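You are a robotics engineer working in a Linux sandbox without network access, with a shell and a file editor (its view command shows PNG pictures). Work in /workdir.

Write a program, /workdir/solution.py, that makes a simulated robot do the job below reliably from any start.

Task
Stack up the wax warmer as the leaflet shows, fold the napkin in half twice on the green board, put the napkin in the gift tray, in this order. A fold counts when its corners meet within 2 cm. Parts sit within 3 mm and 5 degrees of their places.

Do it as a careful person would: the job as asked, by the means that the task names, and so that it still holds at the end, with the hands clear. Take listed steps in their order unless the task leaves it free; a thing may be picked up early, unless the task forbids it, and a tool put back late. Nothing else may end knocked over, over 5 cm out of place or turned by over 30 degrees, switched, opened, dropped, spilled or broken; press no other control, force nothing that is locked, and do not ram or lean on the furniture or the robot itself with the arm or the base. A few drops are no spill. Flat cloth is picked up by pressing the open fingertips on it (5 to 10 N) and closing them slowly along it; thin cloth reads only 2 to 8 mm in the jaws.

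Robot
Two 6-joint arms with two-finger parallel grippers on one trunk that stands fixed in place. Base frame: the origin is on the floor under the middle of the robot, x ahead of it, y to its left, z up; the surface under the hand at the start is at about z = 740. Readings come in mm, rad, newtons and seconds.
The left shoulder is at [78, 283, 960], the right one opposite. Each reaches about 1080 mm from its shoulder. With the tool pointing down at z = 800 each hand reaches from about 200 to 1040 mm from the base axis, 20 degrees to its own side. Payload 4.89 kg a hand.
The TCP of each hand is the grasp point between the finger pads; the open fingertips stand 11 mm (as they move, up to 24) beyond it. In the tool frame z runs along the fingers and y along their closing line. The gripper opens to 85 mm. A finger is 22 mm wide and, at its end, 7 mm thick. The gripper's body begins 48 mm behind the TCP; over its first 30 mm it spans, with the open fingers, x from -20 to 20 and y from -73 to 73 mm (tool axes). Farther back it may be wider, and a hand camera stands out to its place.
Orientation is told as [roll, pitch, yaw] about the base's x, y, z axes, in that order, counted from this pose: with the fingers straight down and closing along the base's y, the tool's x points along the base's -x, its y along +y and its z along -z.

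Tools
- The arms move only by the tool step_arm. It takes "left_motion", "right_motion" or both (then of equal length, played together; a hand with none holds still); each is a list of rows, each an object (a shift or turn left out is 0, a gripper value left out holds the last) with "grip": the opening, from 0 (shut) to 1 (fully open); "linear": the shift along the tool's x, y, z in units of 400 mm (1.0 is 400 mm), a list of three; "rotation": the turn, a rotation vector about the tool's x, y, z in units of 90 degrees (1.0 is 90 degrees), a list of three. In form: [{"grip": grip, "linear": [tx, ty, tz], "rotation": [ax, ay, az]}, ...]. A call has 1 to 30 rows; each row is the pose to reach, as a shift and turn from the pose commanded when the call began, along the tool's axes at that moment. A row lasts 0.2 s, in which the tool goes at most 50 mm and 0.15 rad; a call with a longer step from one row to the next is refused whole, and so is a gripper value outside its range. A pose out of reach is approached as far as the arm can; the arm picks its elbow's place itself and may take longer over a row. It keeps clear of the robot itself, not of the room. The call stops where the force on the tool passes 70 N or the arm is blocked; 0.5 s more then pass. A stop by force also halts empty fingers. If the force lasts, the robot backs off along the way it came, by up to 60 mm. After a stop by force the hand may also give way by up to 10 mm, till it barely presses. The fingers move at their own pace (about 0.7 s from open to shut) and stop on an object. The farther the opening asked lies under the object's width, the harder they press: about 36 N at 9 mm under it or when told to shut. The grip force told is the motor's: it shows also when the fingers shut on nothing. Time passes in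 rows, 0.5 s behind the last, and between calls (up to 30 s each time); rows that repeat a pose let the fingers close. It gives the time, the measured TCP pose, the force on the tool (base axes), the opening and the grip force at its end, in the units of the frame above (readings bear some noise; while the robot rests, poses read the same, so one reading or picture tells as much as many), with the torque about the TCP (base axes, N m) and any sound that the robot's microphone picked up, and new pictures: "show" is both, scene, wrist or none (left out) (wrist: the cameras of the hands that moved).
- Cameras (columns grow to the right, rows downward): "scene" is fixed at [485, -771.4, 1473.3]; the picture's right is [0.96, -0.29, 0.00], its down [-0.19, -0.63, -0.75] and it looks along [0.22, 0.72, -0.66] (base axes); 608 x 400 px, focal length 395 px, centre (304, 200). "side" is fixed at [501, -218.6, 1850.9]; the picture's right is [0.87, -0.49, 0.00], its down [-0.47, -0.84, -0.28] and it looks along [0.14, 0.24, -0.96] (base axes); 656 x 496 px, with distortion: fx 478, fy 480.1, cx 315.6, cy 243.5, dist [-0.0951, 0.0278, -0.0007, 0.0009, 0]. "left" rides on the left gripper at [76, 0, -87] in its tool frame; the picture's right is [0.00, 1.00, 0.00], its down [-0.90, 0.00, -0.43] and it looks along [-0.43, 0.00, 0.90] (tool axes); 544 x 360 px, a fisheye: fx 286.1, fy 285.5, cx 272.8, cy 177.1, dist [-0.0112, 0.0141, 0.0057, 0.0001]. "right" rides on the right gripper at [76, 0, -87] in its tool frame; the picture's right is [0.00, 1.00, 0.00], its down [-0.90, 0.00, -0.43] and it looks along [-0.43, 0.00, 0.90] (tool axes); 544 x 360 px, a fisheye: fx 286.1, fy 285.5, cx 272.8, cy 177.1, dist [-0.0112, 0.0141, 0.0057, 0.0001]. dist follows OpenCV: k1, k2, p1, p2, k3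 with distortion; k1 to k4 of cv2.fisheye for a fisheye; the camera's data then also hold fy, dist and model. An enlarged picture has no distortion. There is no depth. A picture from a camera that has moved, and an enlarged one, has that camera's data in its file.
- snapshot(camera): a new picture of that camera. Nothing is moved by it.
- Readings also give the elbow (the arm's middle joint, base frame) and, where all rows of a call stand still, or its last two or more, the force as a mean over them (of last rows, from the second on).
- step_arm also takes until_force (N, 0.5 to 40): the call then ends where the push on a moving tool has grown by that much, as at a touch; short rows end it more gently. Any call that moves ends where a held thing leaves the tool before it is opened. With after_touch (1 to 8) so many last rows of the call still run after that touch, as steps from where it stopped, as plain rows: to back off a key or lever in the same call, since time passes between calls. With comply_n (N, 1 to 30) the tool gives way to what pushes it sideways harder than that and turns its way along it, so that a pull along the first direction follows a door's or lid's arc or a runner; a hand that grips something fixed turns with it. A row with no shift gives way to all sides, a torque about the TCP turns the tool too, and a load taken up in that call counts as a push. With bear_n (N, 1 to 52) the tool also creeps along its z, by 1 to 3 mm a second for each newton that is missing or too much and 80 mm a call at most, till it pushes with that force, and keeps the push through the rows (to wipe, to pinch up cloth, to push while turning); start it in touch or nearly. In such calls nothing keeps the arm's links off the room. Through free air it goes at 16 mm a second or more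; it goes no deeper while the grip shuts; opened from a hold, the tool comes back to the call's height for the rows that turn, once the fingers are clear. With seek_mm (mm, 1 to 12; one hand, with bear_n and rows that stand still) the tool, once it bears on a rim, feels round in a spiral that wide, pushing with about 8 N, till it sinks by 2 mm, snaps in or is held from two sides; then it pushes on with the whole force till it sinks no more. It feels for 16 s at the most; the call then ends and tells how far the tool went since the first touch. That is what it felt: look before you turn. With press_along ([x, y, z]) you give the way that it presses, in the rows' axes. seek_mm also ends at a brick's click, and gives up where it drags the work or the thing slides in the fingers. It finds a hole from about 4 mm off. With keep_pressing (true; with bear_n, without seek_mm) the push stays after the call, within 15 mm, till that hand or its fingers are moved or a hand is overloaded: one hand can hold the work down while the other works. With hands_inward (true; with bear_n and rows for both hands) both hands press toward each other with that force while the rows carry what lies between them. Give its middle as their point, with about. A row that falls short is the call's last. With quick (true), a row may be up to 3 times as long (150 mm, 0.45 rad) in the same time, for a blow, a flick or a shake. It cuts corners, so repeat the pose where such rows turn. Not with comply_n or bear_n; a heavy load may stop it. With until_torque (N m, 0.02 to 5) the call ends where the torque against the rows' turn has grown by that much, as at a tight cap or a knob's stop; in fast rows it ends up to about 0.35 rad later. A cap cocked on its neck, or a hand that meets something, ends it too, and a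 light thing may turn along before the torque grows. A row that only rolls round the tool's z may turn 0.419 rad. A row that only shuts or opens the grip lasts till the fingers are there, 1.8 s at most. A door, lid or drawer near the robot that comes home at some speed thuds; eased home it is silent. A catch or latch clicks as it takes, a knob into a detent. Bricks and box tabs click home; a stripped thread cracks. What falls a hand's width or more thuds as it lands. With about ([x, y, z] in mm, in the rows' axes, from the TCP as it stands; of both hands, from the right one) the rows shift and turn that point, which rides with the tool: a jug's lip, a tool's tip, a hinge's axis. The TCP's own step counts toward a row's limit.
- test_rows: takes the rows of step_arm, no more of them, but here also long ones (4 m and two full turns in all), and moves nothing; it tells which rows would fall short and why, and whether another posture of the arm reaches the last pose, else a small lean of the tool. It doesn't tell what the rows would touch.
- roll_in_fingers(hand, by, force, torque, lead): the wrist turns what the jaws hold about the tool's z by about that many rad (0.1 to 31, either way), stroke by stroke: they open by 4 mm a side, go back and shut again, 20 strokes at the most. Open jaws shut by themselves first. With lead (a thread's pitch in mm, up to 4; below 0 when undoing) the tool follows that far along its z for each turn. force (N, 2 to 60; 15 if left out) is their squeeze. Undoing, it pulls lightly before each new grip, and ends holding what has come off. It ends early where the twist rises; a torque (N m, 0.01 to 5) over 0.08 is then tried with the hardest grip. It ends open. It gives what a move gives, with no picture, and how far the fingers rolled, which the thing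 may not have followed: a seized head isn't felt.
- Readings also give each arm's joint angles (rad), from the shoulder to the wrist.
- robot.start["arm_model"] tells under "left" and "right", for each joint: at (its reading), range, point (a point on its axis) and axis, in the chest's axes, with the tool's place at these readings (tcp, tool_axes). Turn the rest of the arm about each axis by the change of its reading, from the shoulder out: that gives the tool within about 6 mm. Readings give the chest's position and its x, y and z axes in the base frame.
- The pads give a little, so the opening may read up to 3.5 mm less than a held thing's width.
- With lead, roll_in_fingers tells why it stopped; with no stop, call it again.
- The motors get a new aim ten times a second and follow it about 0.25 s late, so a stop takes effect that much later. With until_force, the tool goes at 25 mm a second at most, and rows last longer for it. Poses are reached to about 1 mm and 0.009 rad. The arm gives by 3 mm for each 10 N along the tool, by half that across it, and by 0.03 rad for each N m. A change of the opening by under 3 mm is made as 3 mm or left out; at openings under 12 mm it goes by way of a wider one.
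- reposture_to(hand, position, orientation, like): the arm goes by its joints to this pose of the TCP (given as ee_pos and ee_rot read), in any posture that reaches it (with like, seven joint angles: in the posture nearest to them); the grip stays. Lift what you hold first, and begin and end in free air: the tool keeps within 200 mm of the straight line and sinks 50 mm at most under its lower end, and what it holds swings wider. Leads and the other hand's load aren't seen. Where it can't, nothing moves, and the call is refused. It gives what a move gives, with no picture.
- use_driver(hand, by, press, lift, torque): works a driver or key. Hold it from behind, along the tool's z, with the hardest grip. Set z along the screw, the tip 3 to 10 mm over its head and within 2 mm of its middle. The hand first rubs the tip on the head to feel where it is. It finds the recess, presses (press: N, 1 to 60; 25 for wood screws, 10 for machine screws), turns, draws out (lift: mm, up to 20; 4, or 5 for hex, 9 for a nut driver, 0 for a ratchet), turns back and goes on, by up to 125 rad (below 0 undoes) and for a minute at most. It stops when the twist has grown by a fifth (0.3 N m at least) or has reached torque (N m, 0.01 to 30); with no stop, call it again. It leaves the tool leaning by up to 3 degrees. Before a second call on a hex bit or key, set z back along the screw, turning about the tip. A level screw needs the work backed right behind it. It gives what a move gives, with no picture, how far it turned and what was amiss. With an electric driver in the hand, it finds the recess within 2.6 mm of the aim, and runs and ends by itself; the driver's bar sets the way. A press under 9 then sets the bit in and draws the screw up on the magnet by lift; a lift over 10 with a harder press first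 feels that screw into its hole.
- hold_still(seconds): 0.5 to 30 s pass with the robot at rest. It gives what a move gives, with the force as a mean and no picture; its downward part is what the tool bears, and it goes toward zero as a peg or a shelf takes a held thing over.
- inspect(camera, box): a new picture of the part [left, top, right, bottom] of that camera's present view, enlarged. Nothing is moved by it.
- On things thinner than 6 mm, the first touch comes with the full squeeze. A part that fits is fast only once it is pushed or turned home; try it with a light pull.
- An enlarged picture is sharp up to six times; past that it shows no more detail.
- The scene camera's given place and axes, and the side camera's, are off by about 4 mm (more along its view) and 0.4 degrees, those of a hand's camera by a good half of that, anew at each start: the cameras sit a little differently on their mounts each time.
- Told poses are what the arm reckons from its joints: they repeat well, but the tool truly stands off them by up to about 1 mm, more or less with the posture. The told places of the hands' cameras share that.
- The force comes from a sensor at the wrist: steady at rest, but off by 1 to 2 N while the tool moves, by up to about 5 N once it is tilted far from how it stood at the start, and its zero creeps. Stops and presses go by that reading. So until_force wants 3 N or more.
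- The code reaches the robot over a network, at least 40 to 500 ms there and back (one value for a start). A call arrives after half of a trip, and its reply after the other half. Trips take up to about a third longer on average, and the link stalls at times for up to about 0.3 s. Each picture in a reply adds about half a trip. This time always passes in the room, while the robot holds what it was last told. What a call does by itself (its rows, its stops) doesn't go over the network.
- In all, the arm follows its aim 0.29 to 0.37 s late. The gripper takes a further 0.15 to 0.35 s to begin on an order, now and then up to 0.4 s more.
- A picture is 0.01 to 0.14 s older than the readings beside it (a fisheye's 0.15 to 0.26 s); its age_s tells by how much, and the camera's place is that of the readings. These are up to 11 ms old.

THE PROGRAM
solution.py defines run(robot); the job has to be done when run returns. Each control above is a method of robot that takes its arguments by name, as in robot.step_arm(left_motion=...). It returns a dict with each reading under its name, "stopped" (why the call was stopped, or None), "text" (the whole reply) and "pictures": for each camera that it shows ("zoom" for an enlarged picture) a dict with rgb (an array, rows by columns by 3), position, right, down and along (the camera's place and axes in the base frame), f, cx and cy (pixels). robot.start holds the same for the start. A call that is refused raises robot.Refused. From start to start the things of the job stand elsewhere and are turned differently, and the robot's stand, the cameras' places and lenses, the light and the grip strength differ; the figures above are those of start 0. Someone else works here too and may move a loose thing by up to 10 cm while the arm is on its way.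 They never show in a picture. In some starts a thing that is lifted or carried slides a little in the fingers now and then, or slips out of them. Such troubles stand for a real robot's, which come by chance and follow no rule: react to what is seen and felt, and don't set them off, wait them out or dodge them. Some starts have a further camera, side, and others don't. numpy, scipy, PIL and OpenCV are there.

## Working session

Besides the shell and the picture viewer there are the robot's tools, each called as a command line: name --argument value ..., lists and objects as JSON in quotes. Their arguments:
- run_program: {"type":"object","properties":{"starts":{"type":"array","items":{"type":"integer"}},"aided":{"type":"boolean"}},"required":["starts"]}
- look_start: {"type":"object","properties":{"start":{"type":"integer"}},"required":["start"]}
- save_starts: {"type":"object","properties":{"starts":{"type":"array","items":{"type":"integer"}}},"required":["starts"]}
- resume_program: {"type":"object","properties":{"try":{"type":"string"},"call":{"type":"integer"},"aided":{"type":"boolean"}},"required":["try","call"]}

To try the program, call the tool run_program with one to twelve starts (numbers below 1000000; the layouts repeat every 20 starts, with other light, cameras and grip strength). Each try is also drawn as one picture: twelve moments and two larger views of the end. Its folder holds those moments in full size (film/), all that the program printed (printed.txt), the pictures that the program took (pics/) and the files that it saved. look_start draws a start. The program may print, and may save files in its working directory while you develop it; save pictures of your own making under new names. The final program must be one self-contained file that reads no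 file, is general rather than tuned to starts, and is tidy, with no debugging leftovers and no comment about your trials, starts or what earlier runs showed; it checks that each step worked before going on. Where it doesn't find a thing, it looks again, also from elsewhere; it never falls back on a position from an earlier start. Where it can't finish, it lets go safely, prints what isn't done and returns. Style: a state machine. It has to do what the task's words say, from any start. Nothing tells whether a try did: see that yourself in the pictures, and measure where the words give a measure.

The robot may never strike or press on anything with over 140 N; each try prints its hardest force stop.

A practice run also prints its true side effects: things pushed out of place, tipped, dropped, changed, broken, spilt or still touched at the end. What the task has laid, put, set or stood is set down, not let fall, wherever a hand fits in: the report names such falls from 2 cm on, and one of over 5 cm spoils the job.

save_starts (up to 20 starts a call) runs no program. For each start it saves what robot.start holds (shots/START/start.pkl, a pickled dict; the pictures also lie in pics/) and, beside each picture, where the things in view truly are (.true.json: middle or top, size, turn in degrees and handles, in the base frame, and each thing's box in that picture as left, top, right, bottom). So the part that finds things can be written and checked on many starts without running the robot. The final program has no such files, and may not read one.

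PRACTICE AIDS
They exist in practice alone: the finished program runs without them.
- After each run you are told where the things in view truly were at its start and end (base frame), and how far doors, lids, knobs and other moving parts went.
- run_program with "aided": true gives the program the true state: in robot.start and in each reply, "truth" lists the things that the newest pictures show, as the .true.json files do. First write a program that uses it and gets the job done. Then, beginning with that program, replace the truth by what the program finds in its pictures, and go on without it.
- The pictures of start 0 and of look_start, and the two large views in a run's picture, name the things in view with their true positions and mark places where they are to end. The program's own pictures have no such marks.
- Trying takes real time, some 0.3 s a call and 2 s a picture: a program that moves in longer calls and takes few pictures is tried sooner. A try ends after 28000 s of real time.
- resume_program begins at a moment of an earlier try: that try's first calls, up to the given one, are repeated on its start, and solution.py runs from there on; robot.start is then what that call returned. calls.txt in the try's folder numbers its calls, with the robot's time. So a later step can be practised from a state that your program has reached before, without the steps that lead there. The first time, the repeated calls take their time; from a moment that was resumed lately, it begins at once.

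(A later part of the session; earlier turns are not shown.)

View /workdir/runs/032_start804/film.png

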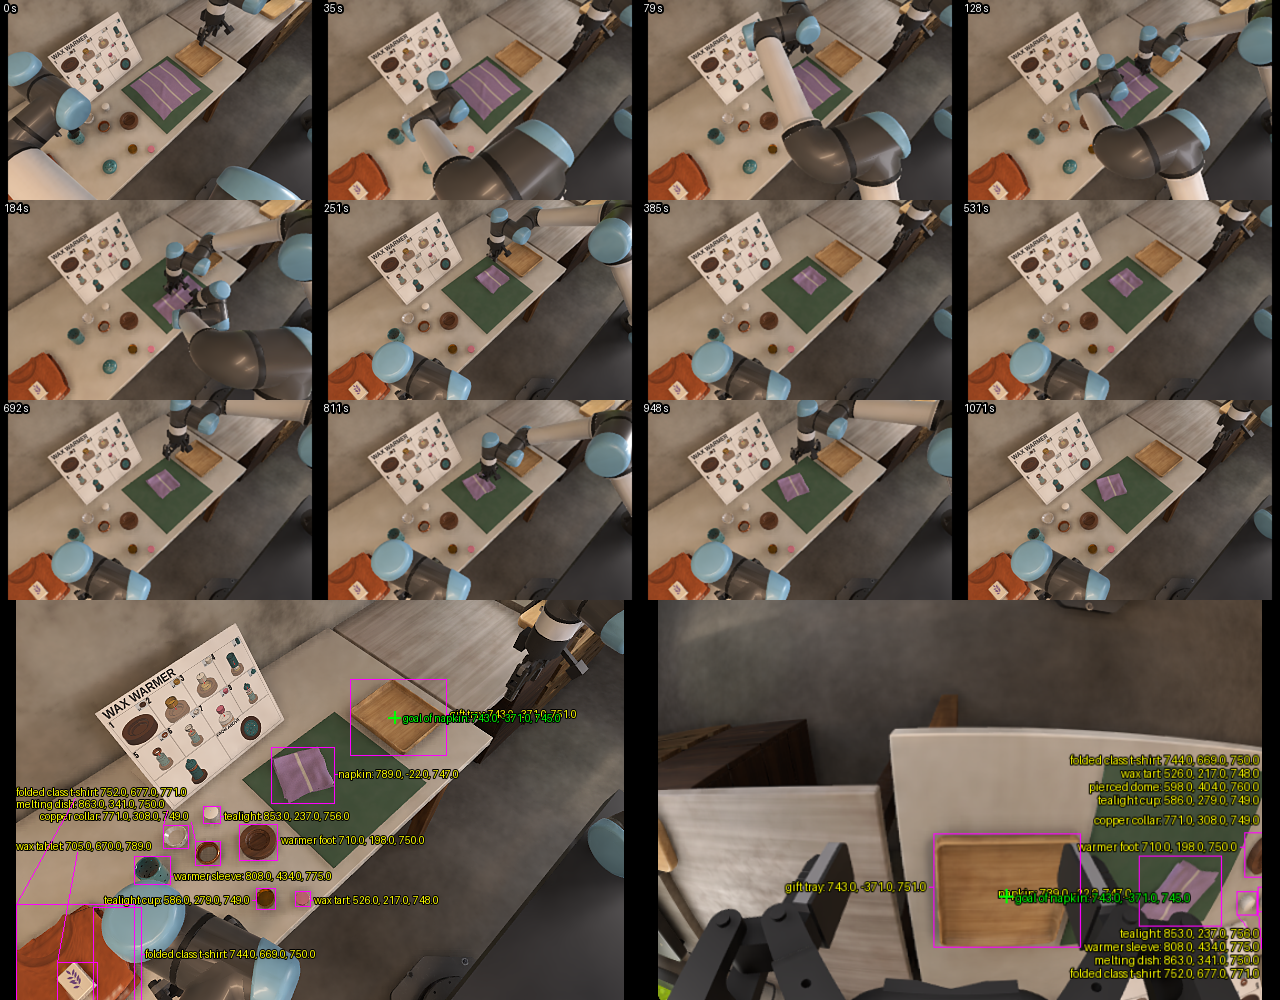

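```bash
cd /workdir && for d in runs/023_* runs/024_* runs/025_*; do echo -n "${d##*/} "; grep -hE "REL (F2|F3)|GAP3" $d/log.txt | sed -E 's/REL //; s/, /,/g; s/ max /=/' | tr '\n' ' '; grep -hE "^\{" $d/log.txt | grep -oE "'(ci|cop|mode|a3)': [^,]*" | tr -d "' " | tr '\n' ' '; echo; done; sed -n 114,140p cloth.py | cut -c1-200; ls runs/032_start8{04,26,01}/state* | tr '\n' ' '
```

```text
023_start481 F2 [(-1,-1),(5,-12),(6,-53)]=53 GAP3 3.2 GAP3 2.0 F3 [(7,9),(6,1),(-5,3)]=13 ci:20 cop:36 mode:A 
023_start482 F2 [(-10,7),(4,-4),(3,-6)]=18 GAP3 3.2 GAP3 2.8 F3 [(-14,10),(11,-10),(9,-18)]=36 ci:20 cop:36 mode:A 
023_start505 F2 [(-13,39),(3,0),(-2,3)]=42 GAP3 0.0 F3 [(-40,-12),(0,2),(-1,-1)]=42 ci:20 cop:36 mode:C 
023_start507 F2 [(-14,9),(6,-7),(2,-6)]=25 GAP3 0.0 F3 [(-10,-14),(6,5),(5,2)]=24 ci:20 cop:36 mode:C 
023_start526 F2 [(-8,2),(11,-29),(-2,-29)]=36 GAP3 0.0 GAP3 0.0 F3 [(-8,2),(11,-29),(-2,-29)]=36 ci:30 cop:46 mode:A 
023_start530 F2 [(24,1),(-18,5),(-6,-7)]=42 GAP3 1.9 GAP3 1.9 F3 [(10,12),(-14,-3),(-2,4)]=28 ci:30 cop:46 mode:A 
023_start549 F2 [(-10,6),(8,-7),(1,-7)]=22 GAP3 2.0 F3 [(-8,14),(82,-102),(80,-101)]=146 ci:28 cop:46 mode:C 
023_start553 F2 [(-14,7),(2,-6),(-2,-4)]=20 GAP3 2.3 F3 [(-6,13),(66,-76),(76,-80)]=123 ci:28 cop:46 mode:C 
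024_start561 F2 [(-7,1),(5,26),(0,17)]=27 GAP3 6.8 F3 [(-9,0),(7,25),(3,20)]=29 ci:22 cop:42 a3:0} 
024_start562 F2 [(-18,-5),(-9,0),(-8,-2)]=18 GAP3 0.0 F3 [(-18,-5),(-9,0),(-8,-2)]=18 ci:22 cop:42 a3:0} 
024_start585 F2 [(-9,0),(0,20),(-1,16)]=21 GAP3 26.0 F3 [(-9,0),(0,21),(-1,16)]=22 ci:22 cop:42 a3:30} 
024_start587 F2 [(-10,1),(-20,-1),(-33,-24)]=40 GAP3 5.9 F3 [(-16,-2),(-23,6),(-35,-9)]=36 ci:22 cop:42 a3:30} 
024_start606 F2 [(-13,0),(7,-13),(-1,-22)]=25 GAP3 0.0 F3 [(-13,0),(7,-13),(-1,-22)]=25 ci:22 cop:42 a3:30} 
024_start610 F2 [(-7,1),(6,-14),(-1,-24)]=25 GAP3 0.0 F3 [(-7,1),(6,-14),(-1,-24)]=25 ci:22 cop:42 a3:30} 
024_start629 F2 [(-6,1),(7,24),(0,14)]=26 GAP3 5.2 F3 [(-9,0),(8,24),(2,21)]=29 ci:22 cop:42 a3:0} 
024_start638 F2 [(-13,3),(10,7),(5,-21)]=30 GAP3 0.0 F3 [(-13,3),(10,7),(5,-21)]=30 ci:22 cop:42 a3:0} 
025_start641 F2 [(-12,-2),(6,-4),(-2,-18)]=18 GAP3 5.2 F3 [(-13,-2),(7,-4),(0,-11)]=20 ci:22 cop:42 a3:0} 
025_start642 F2 [(-9,0),(6,-5),(0,-13)]=15 GAP3 0.0 F3 [(-9,-2),(7,-5),(0,-13)]=16 ci:22 cop:42 a3:0} 
025_start665 ci:22 cop:42 a3:0} 
025_start667 F2 [(-9,0),(7,-3),(0,-9)]=16 GAP3 6.1 F3 [(-11,-1),(8,-3),(2,-7)]=19 ci:22 cop:42 a3:0} 
025_start686 F2 [(-7,0),(11,-3),(1,-14)]=18 GAP3 0.0 F3 [(-10,-3),(11,-3),(1,-14)]=21 ci:22 cop:42 a3:0} 
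025_start690 F2 [(-12,-2),(6,-3),(-8,-20)]=22 GAP3 6.0 F3 [(-13,0),(6,-3),(-6,-12)]=19 ci:22 cop:42 a3:0} 
025_start709 F2 [(-11,1),(15,-5),(2,-17)]=26 GAP3 0.0 ci:22 cop:42 a3:0} 
025_start718 ci:22 cop:42 a3:0} 
def carry(g,B,P,order,q,ex,ey,yaw):
    m=q+ey*60; m[2]=750; d=-ey; v=View(g.last['pictures']['left'],g.pose('left'),85)
    s=np.arange(0,100,.25); uv=v.project(m+s[:,None,None]*d+np.array([-10,0,10.])[:,None]*ex).astype(np.float32)
    L=np.log(cv2.remap(v.rgb,uv,None,cv2.INTER_LINEAR)+8.).mean(1); b=L[:,2]+L[:,0]-2*L[:,1]
    e=s[np.nonzero(b>np.median(b[:150])*.3+.7*b[-40:].mean())[0][-1]]; log('qscan',e)
    g.move('left',B+[-200,330,280],ori(0)); op=P['cop']
    h='right'; G={h:m+d*(e-P['ci']+op/2)}; Rs={h:ori(0)}
    g.move(h,G[h]+up*130,Rs[h]); G=pinch(g,G,Rs,op=op,shift=-d*op/2); log('GAP3',g.rd['right_finger_gap']); rel(g,'pinch3',ex,order)
    T=np.array(P['tray']); p0=G[h]; p3=np.array([T[0],T[1]-58,ZB]); n=int(np.linalg.norm(p3-p0)/9); W=[]; a=P['a3']
    for t in np.linspace(0,1,n+1)[1:]:
        p=p0+(p3-p0)*[min(1,t*2),t,0]; s=t*n*9
        W.append(tcp(p+up*np.interp(s,[0,40,n*9-60,n*9],[0,P['dz'],P['dz'],14]),about([1,0,0],a*min(1,t*4))@ori(0)))
    for i in range(0,n,10): g.path({h:W[i:i+10]}); rel(g,'drag',ex,order)
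    release(g,G)
    g.move(h,T+[0,0,200],ori(0),grip=1); look(g,h,'end'); rel(g,'F3',ex,order); log('INTRAY',np.round(corners(g).mean(0)-T))
runs/032_start801/state120.pkl runs/032_start801/state146.pkl runs/032_start801/state172.pkl runs/032_start801/state98.pkl runs/032_start804/state105.pkl runs/032_start804/state131.pkl runs/032_start804/state157.pkl runs/032_start804/state183.pkl runs/032_start804/state209.pkl runs/032_start804/state235.pkl runs/032_start804/state261.pkl runs/032_start804/state287.pkl runs/032_start804/state313.pkl runs/032_start804/state339.pkl runs/032_start804/state366.pkl runs/032_start804/state392.pkl runs/032_start804/state418.pkl runs/032_start804/state445.pkl runs/032_start804/state472.pkl runs/032_start804/state498.pkl runs/032_start804/state523.pkl runs/032_start804/state56.pkl runs/032_start804/state78.pkl runs/032_start826/state105.pkl runs/032_start826/state131.pkl runs/032_start826/state157.pkl runs/032_start826/state183.pkl runs/032_start826/state209.pkl runs/032_start826/state234.pkl runs/032_start826/state260.pkl runs/032_start826/state285.pkl runs/032_start826/state310.pkl runs/032_start826/state336.pkl runs/032_start826/state361.pkl runs/032_start826/state387.pkl runs/032_start826/state413.pkl runs/032_start826/state439.pkl runs/032_start826/state464.pkl runs/032_start826/state489.pkl runs/032_start826/state515.pkl runs/032_start826/state56.pkl runs/032_start826/state78.pkl 
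```

```bash
cd /workdir && ls && wc -l src/*.py && cat src/a_base.py src/b_view.py src/c_parts.py
```

```text
__pycache__
base.py
cl.sh
cloth.py
counter.txt
dat.py
dev.py
exp1.py
last.sh
lg.sh
lib.py
log.txt
mont.py
mounts.pkl
pics
runs
s1.py
shots
sim.py
sm.sh
solution.py
src
st.sh
start0
t1.py
t10.py
t11.py
t12.py
t13.py
t14.py
t15.py
t2.py
t3.py
t4.py
t5.py
t6.py
t7.py
t8.py
t9.py
tr.py
v0.py
view
  148 src/a_base.py
   99 src/b_view.py
   91 src/c_parts.py
   71 src/d_flat.py
  110 src/e_rig.py
  335 src/f_job.py
  238 src/g_cloth.py
 1092 total
"""Stack the wax warmer, fold the napkin twice on the board and lay it in the gift tray.

Lengths are in mm, angles in degrees, and places in the robot's base frame.
"""
import itertools
import math
from collections import Counter
from dataclasses import dataclass

import cv2
import numpy as np
from scipy.ndimage import maximum_filter1d
from scipy.optimize import least_squares
from scipy.spatial.transform import Rotation

STEPS = ['stack the wax warmer', 'fold the napkin twice', 'put the napkin in the gift tray']

AHEAD, LEFT, UP = np.eye(3)
HANDS = ('left', 'right')
SIDE = {'left': 1, 'right': -1}
SHOULDER = {hand: np.array([60., 420. * SIDE[hand], 960.]) for hand in HANDS}   # where the upper arm swings
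TABLE = 740.0                     # nominal height; the true one is felt
WIDE = 85.0                       # full opening of a gripper


@dataclass(frozen=True)
class Part:
    """A round part of the warmer. Heights count from its underside."""
    name: str
    radius: float
    height: float
    seat: float                   # its underside over the table, once it is stacked
    width: float                  # where the jaws take it
    hold: float                   # height of the fingertips in that grasp
    rims: tuple                   # edges that show from above as (radius, height), plainest first
    skirts: tuple                 # edges that show only on the camera's side
    face: tuple                   # band that shows its colour: inner radius, outer radius
    colour: tuple                 # against the table, see View.colours


FOOT = Part('foot', 46, 20, 0, 92, 0, ((46, 19), (29.5, 19)), (), (0, 42), (.31, -.23, -.95))
CUP = Part('tealight cup', 21.5, 18, 9, 43, 12, ((21.5, 18),), ((21.25, 0),), (0, 19), (.32, -1.08, -1.0))
TEALIGHT = Part('tealight', 19, 32, 13, 38, 16, ((19, 24),), ((19, 1),), (4, 16), (-.02, .02, .27))
SLEEVE = Part('sleeve', 29, 70, 14, 58, 42, ((29, 69), (25, 69)), ((29, 1),), (24, 28), (-.31, .06, -.5))
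COLLAR = Part('collar', 29, 19, 77, 58, 9, ((29, 18), (25, 18)), ((29, 6.5),), (22, 28), (.35, -.30, -.7))
DISH = Part('dish', 29, 20, 89, 58, 10, ((29, 19), (26, 20)), ((29, 6),), (0, 27), (0, .03, .14))
TART = Part('wax tart', 17, 16, 101, 34, 9, ((16.6, 15),), ((14, 0),), (0, 14), (.45, .21, -.05))
DOME = Part('dome', 32, 41, 102, 17.5, 26, ((31.75, 8.5), (9, 38)), ((31.75, 0),), (0, 27), (-.44, .08, -.47))
STACK = (FOOT, CUP, TEALIGHT, SLEEVE, COLLAR, DISH, TART, DOME)
PLAINEST_FIRST = (FOOT, DOME, SLEEVE, TART, CUP, COLLAR, TEALIGHT, DISH)

NAPKIN_COLOUR = (.13, .29, -.15)
BOARD_COLOUR = (-.27, -.15, -.58)
TRAY_COLOUR = (.17, -.29, -.07)


class GiveUp(Exception):
    """The job cannot be carried on."""


# ---------------------------------------------------------------- geometry

def length(v):
    return float(np.linalg.norm(v))


def unit(v):
    return np.asarray(v, float) / length(v)


def at(xy, z):
    return np.array([xy[0], xy[1], z], float)


def apart(a, b):
    """Distance as seen from above."""
    return math.hypot(a[0] - b[0], a[1] - b[1])


def resample(points, marks, count):
    """So many points on a line through others, evenly spaced by the marks of these."""
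    return np.array([np.interp(np.linspace(0, marks[-1], count), marks, column) for column in np.transpose(points)]).T


def turn(axis, degrees):
    return Rotation.from_rotvec(unit(axis) * math.radians(degrees)).as_matrix()


def tool_axes(roll_pitch_yaw):
    return Rotation.from_euler('xyz', roll_pitch_yaw).as_matrix() @ np.diag([-1., 1., -1.])


def down(yaw=0., lean=0.):
    """Tool axes with the fingers down; with lean they point that much forward."""
    return tool_axes(np.radians([0, -lean, yaw]))


def heading(direction):
    return math.degrees(math.atan2(direction[1], direction[0]))


def tip_length(gap):
    """How far the fingertips stand beyond the TCP."""
    return float(np.interp(gap, [0, 17, 33, 42, 58, 70, 85], [24, 24, 23, 22, 19.5, 16.5, 11]))


def tips_at(point, axes, gap=0.):
    """The TCP that has the fingertips over a point, their lowest edge at its height."""
    edge = 11 * abs(axes[2, 0]) + (7 + gap / 2) * abs(axes[2, 1])
    return point - axes[:, 2] * tip_length(gap) + UP * edge


def in_reach(hand, point, axes):
    """Whether upper arm and forearm span the way to the wrist, with some to spare."""
    wrist = point - axes[:, 2] * 242 - SHOULDER[hand]
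    bearing = math.atan2(wrist[1], wrist[0]) + math.asin(SIDE[hand] * 134 / max(134, length(wrist[:2])))
    across = np.array([-math.sin(bearing), math.cos(bearing), 0])
    return length(wrist - across * (wrist @ across) - 100 * unit(np.cross(axes[:, 2], across))) < 803


def leaned_to_reach(hand, point, axes):
    """The axes, with the fingers leaning away from the shoulder as far as it takes to get there."""
    hinge = np.cross(point - SHOULDER[hand], UP)
    choices = [turn(hinge, lean) @ axes for lean in range(0, 45, 5)]
    return next((choice for choice in choices if in_reach(hand, point, choice)), choices[-1])


def hand_points(gap):
    """Outermost points of fingers, links and camera, in the tool's axes."""
    tip, half = tip_length(gap), gap / 2
    outline = [(11, half, tip), (11, half + 7, tip), (0, half + 7, tip), (11, half + 12, tip - 20),
               (13, half + 20, tip - 36), (15, half + 28, -25), (20, 73, -48), (20, 30, -48)]
    points = [(i * x, j * y, z) for x, y, z in outline for i in (-1, 1) for j in (-1, 1)]
    return np.array(points + list(itertools.product((45, 70, 98), (-24, 0, 24), (-66,))))


def clearance(points, obstacles):
    """Least distance of points from upright cylinders, each given as (place, radius, top)."""
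    return min((np.maximum(np.linalg.norm((points - place)[:, :2], axis=1) - radius, points[:, 2] - top).min()
                for place, radius, top in obstacles), default=math.inf)


def lift_needed(points, obstacles):
    """For each set of points, how far it has to rise to pass well clear of such cylinders."""
    return np.max([np.where(np.linalg.norm((points - place)[..., :2], axis=-1) < radius + 12,
                            top + 12 - points[..., 2], 0).max(-1) for place, radius, top in obstacles], axis=0)


# ---------------------------------------------------------------- pictures

class Camera:
    """What is learnt about a hand's camera while the job runs."""

    def __init__(self):
        self.mount = np.zeros(6)
        self.table_colour = np.zeros(3)

    def learn_table(self, views, patch):
        """Take the colour of the bare table from points that mostly lie on it."""
        self.table_colour = np.zeros(3)
        seen = np.vstack([colours[shows] for colours, shows in (view.colours(patch) for view in views)])
        if not len(seen):
            raise GiveUp('the table does not show in the pictures')
        guess = np.median(seen[seen[:, 2] >= np.percentile(seen[:, 2], 40)], axis=0)
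        for _ in range(4):
            guess = np.average(seen, axis=0, weights=likeness(seen, guess, (.06, .06, .3)) + 1e-9)
        self.table_colour = guess


class View:
    """A picture from a hand's camera, with the pose of that hand."""

    def __init__(self, picture, tcp, tool, gap, camera):
        self.picture, self.tcp, self.tool, self.gap, self.camera = picture, tcp, tool, gap, camera
        self.focal = np.array([picture['f'], picture.get('fy', picture['f'])])
        self.middle = np.array([picture['cx'], picture['cy']])
        self.fisheye = picture['dist'] if picture.get('model') == 'fisheye' else None
        self.remount(camera.mount)
        self.free = self._beside_fingers()
        self._slopes = {}

    def remount(self, mount):
        """Correct the camera's told place by a shift and a turn in the tool's axes."""
        told = np.array([self.picture[key] for key in ('right', 'down', 'along')]).T
        self.eye = np.array(self.picture['position']) + self.tool @ mount[:3]
        self.axes = Rotation.from_rotvec(self.tool @ mount[3:]).as_matrix() @ told

    def project(self, points):
        d = (np.asarray(points) - self.eye) @ self.axes
        if self.fisheye is None:
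            return self.middle + self.focal * d[..., :2] / np.maximum(d[..., 2:], 1e-3)
        r = np.hypot(d[..., 0], d[..., 1]) + 1e-9
        angle = np.arctan2(r, d[..., 2])
        bend = np.polyval([*self.fisheye[3::-1], 1], np.minimum(angle, 1.4) ** 2)
        return self.middle + self.focal * d[..., :2] * (angle * bend / r)[..., None]

    def _beside_fingers(self):
        free = np.ones(self.picture['rgb'].shape[:2], np.uint8)
        tip, half = tip_length(self.gap), self.gap / 2
        pad = [(13, half - 2, tip + 2), (13, half + 9, tip + 2), (13, half - 2, tip - 38), (14, half + 18, tip - 36)]
        links = [(16, half, tip - 36), (17, half + 24, tip - 36), (21, 8, -48), (21, 75, -48)]
        for side, piece in itertools.product((-1, 1), (pad, links)):
            corners = np.array([(s * x, side * y, z) for x, y, z in piece for s in (-1, 1)])
            pixels = np.clip(self.project(self.tcp + corners @ self.tool.T), -9999, 9999)
            cv2.fillConvexPoly(free, cv2.convexHull(pixels.astype(np.int32)), 0)
        free[:2] = free[-2:] = free[:, :2] = free[:, -2:] = 0
        return free

    @staticmethod
    def sample(image, pixels):
        grid = pixels.reshape(-1, pixels.shape[-2], 2).astype(np.float32)
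        values = cv2.remap(image, grid, None, cv2.INTER_LINEAR)
        return values.reshape(pixels.shape[:-1] + image.shape[2:])

    def colours(self, points):
        """Colours against the table's (log of red/green, blue/green, brightness), and which points show."""
        pixels = self.project(points)
        red, green, blue = np.moveaxis(np.log(self.sample(self.picture['rgb'], pixels) + np.float32(8)), -1, 0)
        colours = np.stack([red - green, blue - green, (red + green + blue) / 3], -1)
        return colours - np.float32(self.camera.table_colour), self.sample(self.free, pixels) > 0

    def edges(self, points, tangents, blur):
        """How plainly (0 to 1) an edge runs along each tangent, and which points show."""
        if blur not in self._slopes:
            smooth = cv2.GaussianBlur(np.log(self.picture['rgb'].astype(np.float32) + 20), (0, 0), blur)
            self._slopes[blur] = [cv2.Sobel(smooth, -1, i, 1 - i, scale=blur / 8) for i in (1, 0)]
        pixels = self.project(points)
        t = self.project(points + tangents * .5) - pixels
        t /= np.linalg.norm(t, axis=-1, keepdims=True) + 1e-9
        du, dv = (self.sample(slope, pixels) for slope in self._slopes[blur])
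        across = np.linalg.norm(du * t[..., 1:] - dv * t[..., :1], axis=-1)
        along = np.linalg.norm(du * t[..., :1] + dv * t[..., 1:], axis=-1)
        strength = np.maximum(across - along, 0)
        shows = self.sample(self.free, pixels) > 0
        return shows * strength / (strength + .03), shows


def plane(centre, half_x, half_y, step):
    """A level grid of points round a centre."""
    x, y = (np.arange(-half, half + 1e-6, step) for half in (half_x, half_y))
    return centre + x[:, None, None] * AHEAD + y[:, None] * LEFT


def likeness(colours, wanted, spread=(.15, .2, .45)):
    return np.exp(-.5 * (((colours - wanted) / spread) ** 2).sum(-1)).astype(np.float32)


# ---------------------------------------------------------------- finding the warmer's parts

ROUND = np.linspace(0, 2 * np.pi, 120, endpoint=False)
SPOKES = np.c_[np.cos(ROUND), np.sin(ROUND), 0 * ROUND]
TANGENTS = np.cross(UP, SPOKES)


def part_scores(views, part, grid, step):
    """For each place of a grid, how well the views show the part's rim and colour standing there."""
    radius, height = part.rims[0]
    reach = int(radius / step) + 4
    x, y = np.mgrid[-reach:reach + 1, -reach:reach + 1] * step
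    r, angle = np.hypot(x, y), np.arctan2(y, x)
    rim = np.exp(-.5 * ((r - radius) / 1.6) ** 2)
    arcs = [rim * np.maximum(np.cos(angle - middle) - .8, 0) for middle in ROUND[::15]]
    face = (r >= part.face[0]) & (r <= part.face[1])

    def mean(image, weights, factor=1.):
        return cv2.filter2D(image.astype(np.float32), -1, (weights * factor / weights.sum()).astype(np.float32))

    total, count = 0., .4
    for view in views:
        colours, shows = view.colours(grid + UP * height)
        smooth = cv2.GaussianBlur(colours, (0, 0), .8)
        dy, dx = (cv2.Sobel(smooth, -1, i, 1 - i, scale=1 / (8 * step)) for i in (1, 0))
        power = (dx * dx + dy * dy).sum(-1) + .01 ** 2
        straight, oblique = (dx * dx - dy * dy).sum(-1) / power, (2 * dx * dy).sum(-1) / power
        pieces = [mean(straight, arc, np.cos(2 * angle)) + mean(oblique, arc, np.sin(2 * angle)) for arc in arcs]
        outline = np.sort(pieces, axis=0)[:4].mean(0)
        colour = np.abs(mean(likeness(colours, part.colour), face)) ** .7
        slant = np.linalg.norm((grid - view.eye)[..., :2], axis=-1) / (view.eye[2] - TABLE)
        weight = (mean(shows, rim) > .9) / (1 + slant ** 4)
        total = total + weight * np.maximum(outline, 0) * colour
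        count = count + weight
    return total / count


def find_parts(views, wanted, known, centre, half, lifts=(0,), least=.15):
    """Places of the wanted parts in a square or so much above it, none of them inside a known part."""
    step = 2.
    grids = np.array([plane(centre + UP * lift, half, half, step) for lift in lifts])
    found = {}
    for part in (p for p in PLAINEST_FIRST if p in wanted):
        scores = np.array([part_scores(views, part, grid, step) for grid in grids])
        for other, place in {**known, **found}.items():
            beside = np.linalg.norm((grids - place)[..., :2], axis=-1)
            scores[(beside < other.radius + part.radius - 8) & (grids[..., 2] < place[2] + other.height / 3)] = 0
        best = np.unravel_index(scores.argmax(), scores.shape)
        if scores[best] > least:
            found[part] = grids[best]
    return found


def fit_part(view, part, guess, span=6., rise=0., near_half=False):
    """The place near a guess where a part's edges lie best on the picture's, and how well (0 to 1).

    With rise, the height is free by that much, too. near_half is for a part with others on it.
    """
    facing = SPOKES @ (view.eye - guess)
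    edges = [(ring, facing > (-10 if near_half else -np.inf)) for ring in part.rims]
    edges += [(ring, facing > ring[0]) for ring in part.skirts]
    points = np.vstack([SPOKES[seen] * radius + UP * height for (radius, height), seen in edges])
    tangents = np.vstack([TANGENTS[seen] for _, seen in edges])
    scale = view.focal[0] / length(guess + UP * part.height - view.eye)
    fine = np.linspace(-1, 1, 5) if rise else np.zeros(1)
    stages = ((span, .75, np.arange(-rise, rise + 1e-6, 1.5), round(max(1.2, scale * .6), 1)),
              (1., .25, fine * 1.2, 1.2), (.21, .07, fine * .3, 1.2))
    place = guess
    for reach, step, lifts, blur in stages:
        offsets = np.arange(-reach, reach + 1e-6, step)
        places = place + np.array(list(itertools.product(offsets, offsets, lifts)))
        strength, shows = view.edges(places[:, None] + points, tangents, blur)
        best = strength.sum(1).argmax()
        place = places[best]
    return place, float(strength[best].sum() / max(shows[best].sum(), len(points) / 3))


def solve_mount(views, foot):
    """The camera's true seat on the hand and the foot's place, from views of the foot from all round."""
    seen = [(fit_part(v, FOOT, foot, 9, 9)[0] - v.eye) @ v.axes for v in views]

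    def misses(x):
        for view in views:
            view.remount(x[:6])
        off = [(v.eye + v.axes @ d - at(x[6:], foot[2])) / (.1, .1, .4) for v, d in zip(views, seen)]
        return np.r_[np.ravel(off), x[:3] / 2, x[3:6] / .004]

    result = least_squares(misses, np.r_[np.zeros(6), foot[:2]])
    return result.x[:6], at(result.x[6:], foot[2]), float(np.abs(result.fun[:-6]).max())
```

```bash
cd /workdir && cat src/d_flat.py src/e_rig.py
```

```text
# ---------------------------------------------------------------- finding board, napkin and tray

class Outline:
    """A flat, roughly rectangular thing. Its axes are the ones nearest to ahead and left."""

    def __init__(self, points):
        self.points = points
        angle = cv2.minAreaRect(points[:, :2].astype(np.float32))[2]
        self.yaw = (angle + 45) % 90 - 45
        self.ahead, self.left = (turn(UP, self.yaw) @ axis for axis in (AHEAD, LEFT))
        spans = points @ np.array([self.ahead, self.left]).T
        self.size = np.ptp(spans, axis=0)
        middle = spans.min(0) + self.size / 2
        self.centre = self.ahead * middle[0] + self.left * middle[1] + UP * points[0, 2]

    def corner(self, ahead, left):
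        return self.points[(self.points @ (self.ahead * ahead + self.left * left)).argmax()]

    def edge(self, start, direction, lanes=(0,)):
        """How far the outline lies from a point along a direction: the mean over lanes to its sides."""
        along, aside = (self.points - start) @ direction, (self.points - start) @ np.cross(UP, direction)
        off = [np.abs(aside - lane) for lane in lanes]
        return float(np.mean([along[d <= max(2, d.min())].max() for d in off]))

    def overhang(self, inner):
        """How far another outline sticks out over this one's rectangle."""
        spans = np.abs((inner.points - self.centre) @ np.array([self.ahead, self.left]).T)
        return float((spans - self.size / 2).max())


class FlatMap:
    """Views laid over each other as seen from above, each spot sorted by its colour."""
    KINDS = {'pale': (0, 0, 0), 'napkin': NAPKIN_COLOUR, 'board': BOARD_COLOUR, 'tray': TRAY_COLOUR}

    def __init__(self, views, centre, half, step=1.):
        self.grid, self.step = plane(centre, half, half, step), step
        seen = [view.colours(self.grid) for view in views]
        count = sum(shows.astype(np.float32) for _, shows in seen)
        colours = sum(colours * shows[..., None] for colours, shows in seen) / np.maximum(count, 1)[..., None]
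        colours = cv2.GaussianBlur(colours, (0, 0), 1)
        scores = np.array([likeness(colours, colour, (.12, .12, .6)) for colour in self.KINDS.values()])
        known = (count > 0) & (scores.max(0) > .02)
        pale = (scores.argmax(0) == 0).astype(np.uint8)
        scores[0] *= cv2.morphologyEx(pale, cv2.MORPH_OPEN, self.brush(4))     # two colours blur into a pale seam
        self.kind = np.where(known, scores.argmax(0), -1)

    def brush(self, width):
        return np.ones((int(width / self.step) | 1,) * 2, np.uint8)

    def mask(self, kind):
        return (self.kind == list(self.KINDS).index(kind)).astype(np.uint8)

    def outline(self, *kinds, least=90.):
        """The largest patch of these kinds, with stripes bridged, if it is no smaller than least squared."""
        mask = cv2.morphologyEx(sum(self.mask(kind) for kind in kinds), cv2.MORPH_OPEN, self.brush(5))
        mask = cv2.morphologyEx(mask, cv2.MORPH_CLOSE, self.brush(17))
        rim = max(cv2.findContours(mask, cv2.RETR_EXTERNAL, cv2.CHAIN_APPROX_NONE)[0], key=cv2.contourArea,
                  default=None)
        if rim is None or cv2.contourArea(rim) * self.step ** 2 < least ** 2:
            return None
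        return Outline(self.grid[rim[:, 0, 1], rim[:, 0, 0]])

    def onto_stripe(self, point, across):
        """The point, shifted across onto the napkin's stripe if one runs close by."""
        offsets = self.grid[self.mask('napkin') == 0] - point
        near = (np.abs(offsets @ across) < 22) & (np.abs(offsets @ np.cross(UP, across)) < 4)
        if near.sum() * self.step ** 2 < 20:
            return point
        return point + across * np.median(offsets[near] @ across)


# ---------------------------------------------------------------- the robot

class Rig:
    """Moves and pictures in the base frame. A pose is (TCP, tool axes, opening or None to keep it)."""

    def __init__(self, robot):
        self.robot = robot
        self.readings = dict(robot.start)
        self.cameras = {hand: Camera() for hand in HANDS}

    def call(self, tool, **arguments):
        reply = getattr(self.robot, tool)(**arguments)
        self.readings.update(reply)
        return reply

    def tcp(self, hand):
        return np.array(self.readings[hand + '_ee_pos'], float)

    def axes(self, hand):
        return tool_axes(self.readings[hand + '_ee_rot'])

    def gap(self, hand):
        return self.readings[hand + '_finger_gap']

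    def push(self, hand):
        return self.readings[hand + '_wrist_force'][2]

    def row(self, hand, tcp, axes, gap):
        now = self.axes(hand)
        row = {'linear': (now.T @ (tcp - self.tcp(hand)) / 400).tolist(),
               'rotation': (Rotation.from_matrix(now.T @ axes).as_rotvec() / (math.pi / 2)).tolist()}
        if gap is not None:
            row['grip'] = float(np.clip(gap / WIDE, 0, 1))
        return row

    def follow(self, ways, **options):
        """Run each hand through its poses. Tells why they did not get to the end, or None."""
        for first in range(0, len(next(iter(ways.values()))), 30):
            pieces = {hand: way[first:first + 30] for hand, way in ways.items()}
            rows = {hand + '_motion': [self.row(hand, *pose) for pose in piece] for hand, piece in pieces.items()}
            stopped = self.call('step_arm', **rows, **options)['stopped']
            if stopped:
                return stopped
            if any(length(self.tcp(hand) - piece[-1][0]) > 8 for hand, piece in pieces.items()):
                return 'a hand fell short of its goal'
        return None

    def move(self, goals, step=40., dwell=0, **options):
        """Take each hand straight to its pose. Tells why they did not get there, or None."""
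        turns = {hand: Rotation.from_matrix(axes @ self.axes(hand).T).as_rotvec()
                 for hand, (_, axes, _) in goals.items()}
        count = max(1, *(math.ceil(max(length(goals[hand][0] - self.tcp(hand)) / step, length(turns[hand]) / .12))
                         for hand in goals))
        shares = [min(1, i / count) for i in range(1, count + dwell + 1)]
        return self.follow({hand: [(self.tcp(hand) + (tcp - self.tcp(hand)) * share,
                                    Rotation.from_rotvec(turns[hand] * share).as_matrix() @ self.axes(hand), gap)
                                   for share in shares] for hand, (tcp, _, gap) in goals.items()}, **options)

    def go(self, goals, **options):
        """A move through free air, which has to get there."""
        if self.move(goals, **options):
            trouble = self.move(goals, **options)
            if trouble:
                raise GiveUp(trouble)

    def shift(self, hands, offset, **options):
        return self.move({hand: (self.tcp(hand) + offset, self.axes(hand), None) for hand in hands}, **options)

    def travel(self, goals, level):
        """Rise to a level, cross over and come down to the poses."""
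        low = [hand for hand in goals if self.tcp(hand)[2] < level - 5]
        if low:
            self.go({hand: (at(self.tcp(hand), level), self.axes(hand), None) for hand in low}, step=30)
        self.go({hand: (at(tcp, max(tcp[2], level)), axes, gap) for hand, (tcp, axes, gap) in goals.items()})
        if any(tcp[2] < level - 1 for tcp, _, _ in goals.values()):
            self.go(goals, step=25)

    def grip(self, hands, gap, rows=5):
        self.call('step_arm', **{hand + '_motion': [{'grip': float(np.clip(gap / WIDE, 0, 1))}] * rows
                                 for hand in hands})

    def settle(self):
        self.call('hold_still', seconds=.5)

    def view(self, hand, picture):
        return View(picture, self.tcp(hand), self.axes(hand), self.gap(hand), self.cameras[hand])

    def look(self, hand):
        self.settle()
        return self.view(hand, self.call('snapshot', camera=hand)['pictures'][hand])

    def zoom(self, hand, point, radius):
        """An enlarged picture of the surroundings of a point."""
        self.settle()
        lens = self.robot.start['pictures'][hand]
        start = self.robot.start
        wide = View(lens, np.array(start[hand + '_ee_pos']), tool_axes(start[hand + '_ee_rot']), WIDE, Camera())
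        point = wide.tcp + wide.tool @ self.axes(hand).T @ (point - self.tcp(hand))
        middle, half = wide.project(point), lens['f'] * radius / length(point - wide.eye)
        size = lens['rgb'].shape[1::-1]
        box = np.r_[np.clip(middle - half, 0, np.subtract(size, 40)), np.clip(middle + half, 40, size)]
        return self.view(hand, self.call('inspect', camera=hand, box=[int(x) for x in box])['pictures']['zoom'])

    def feel(self, hand, depth):
        """Sink until something is touched. Gives the height of the shut fingertips there, or None."""
        touched = self.shift([hand], -UP * depth, step=5, until_force=4)
        self.settle()
        return self.tcp(hand)[2] - tip_length(0) if touched else None
```

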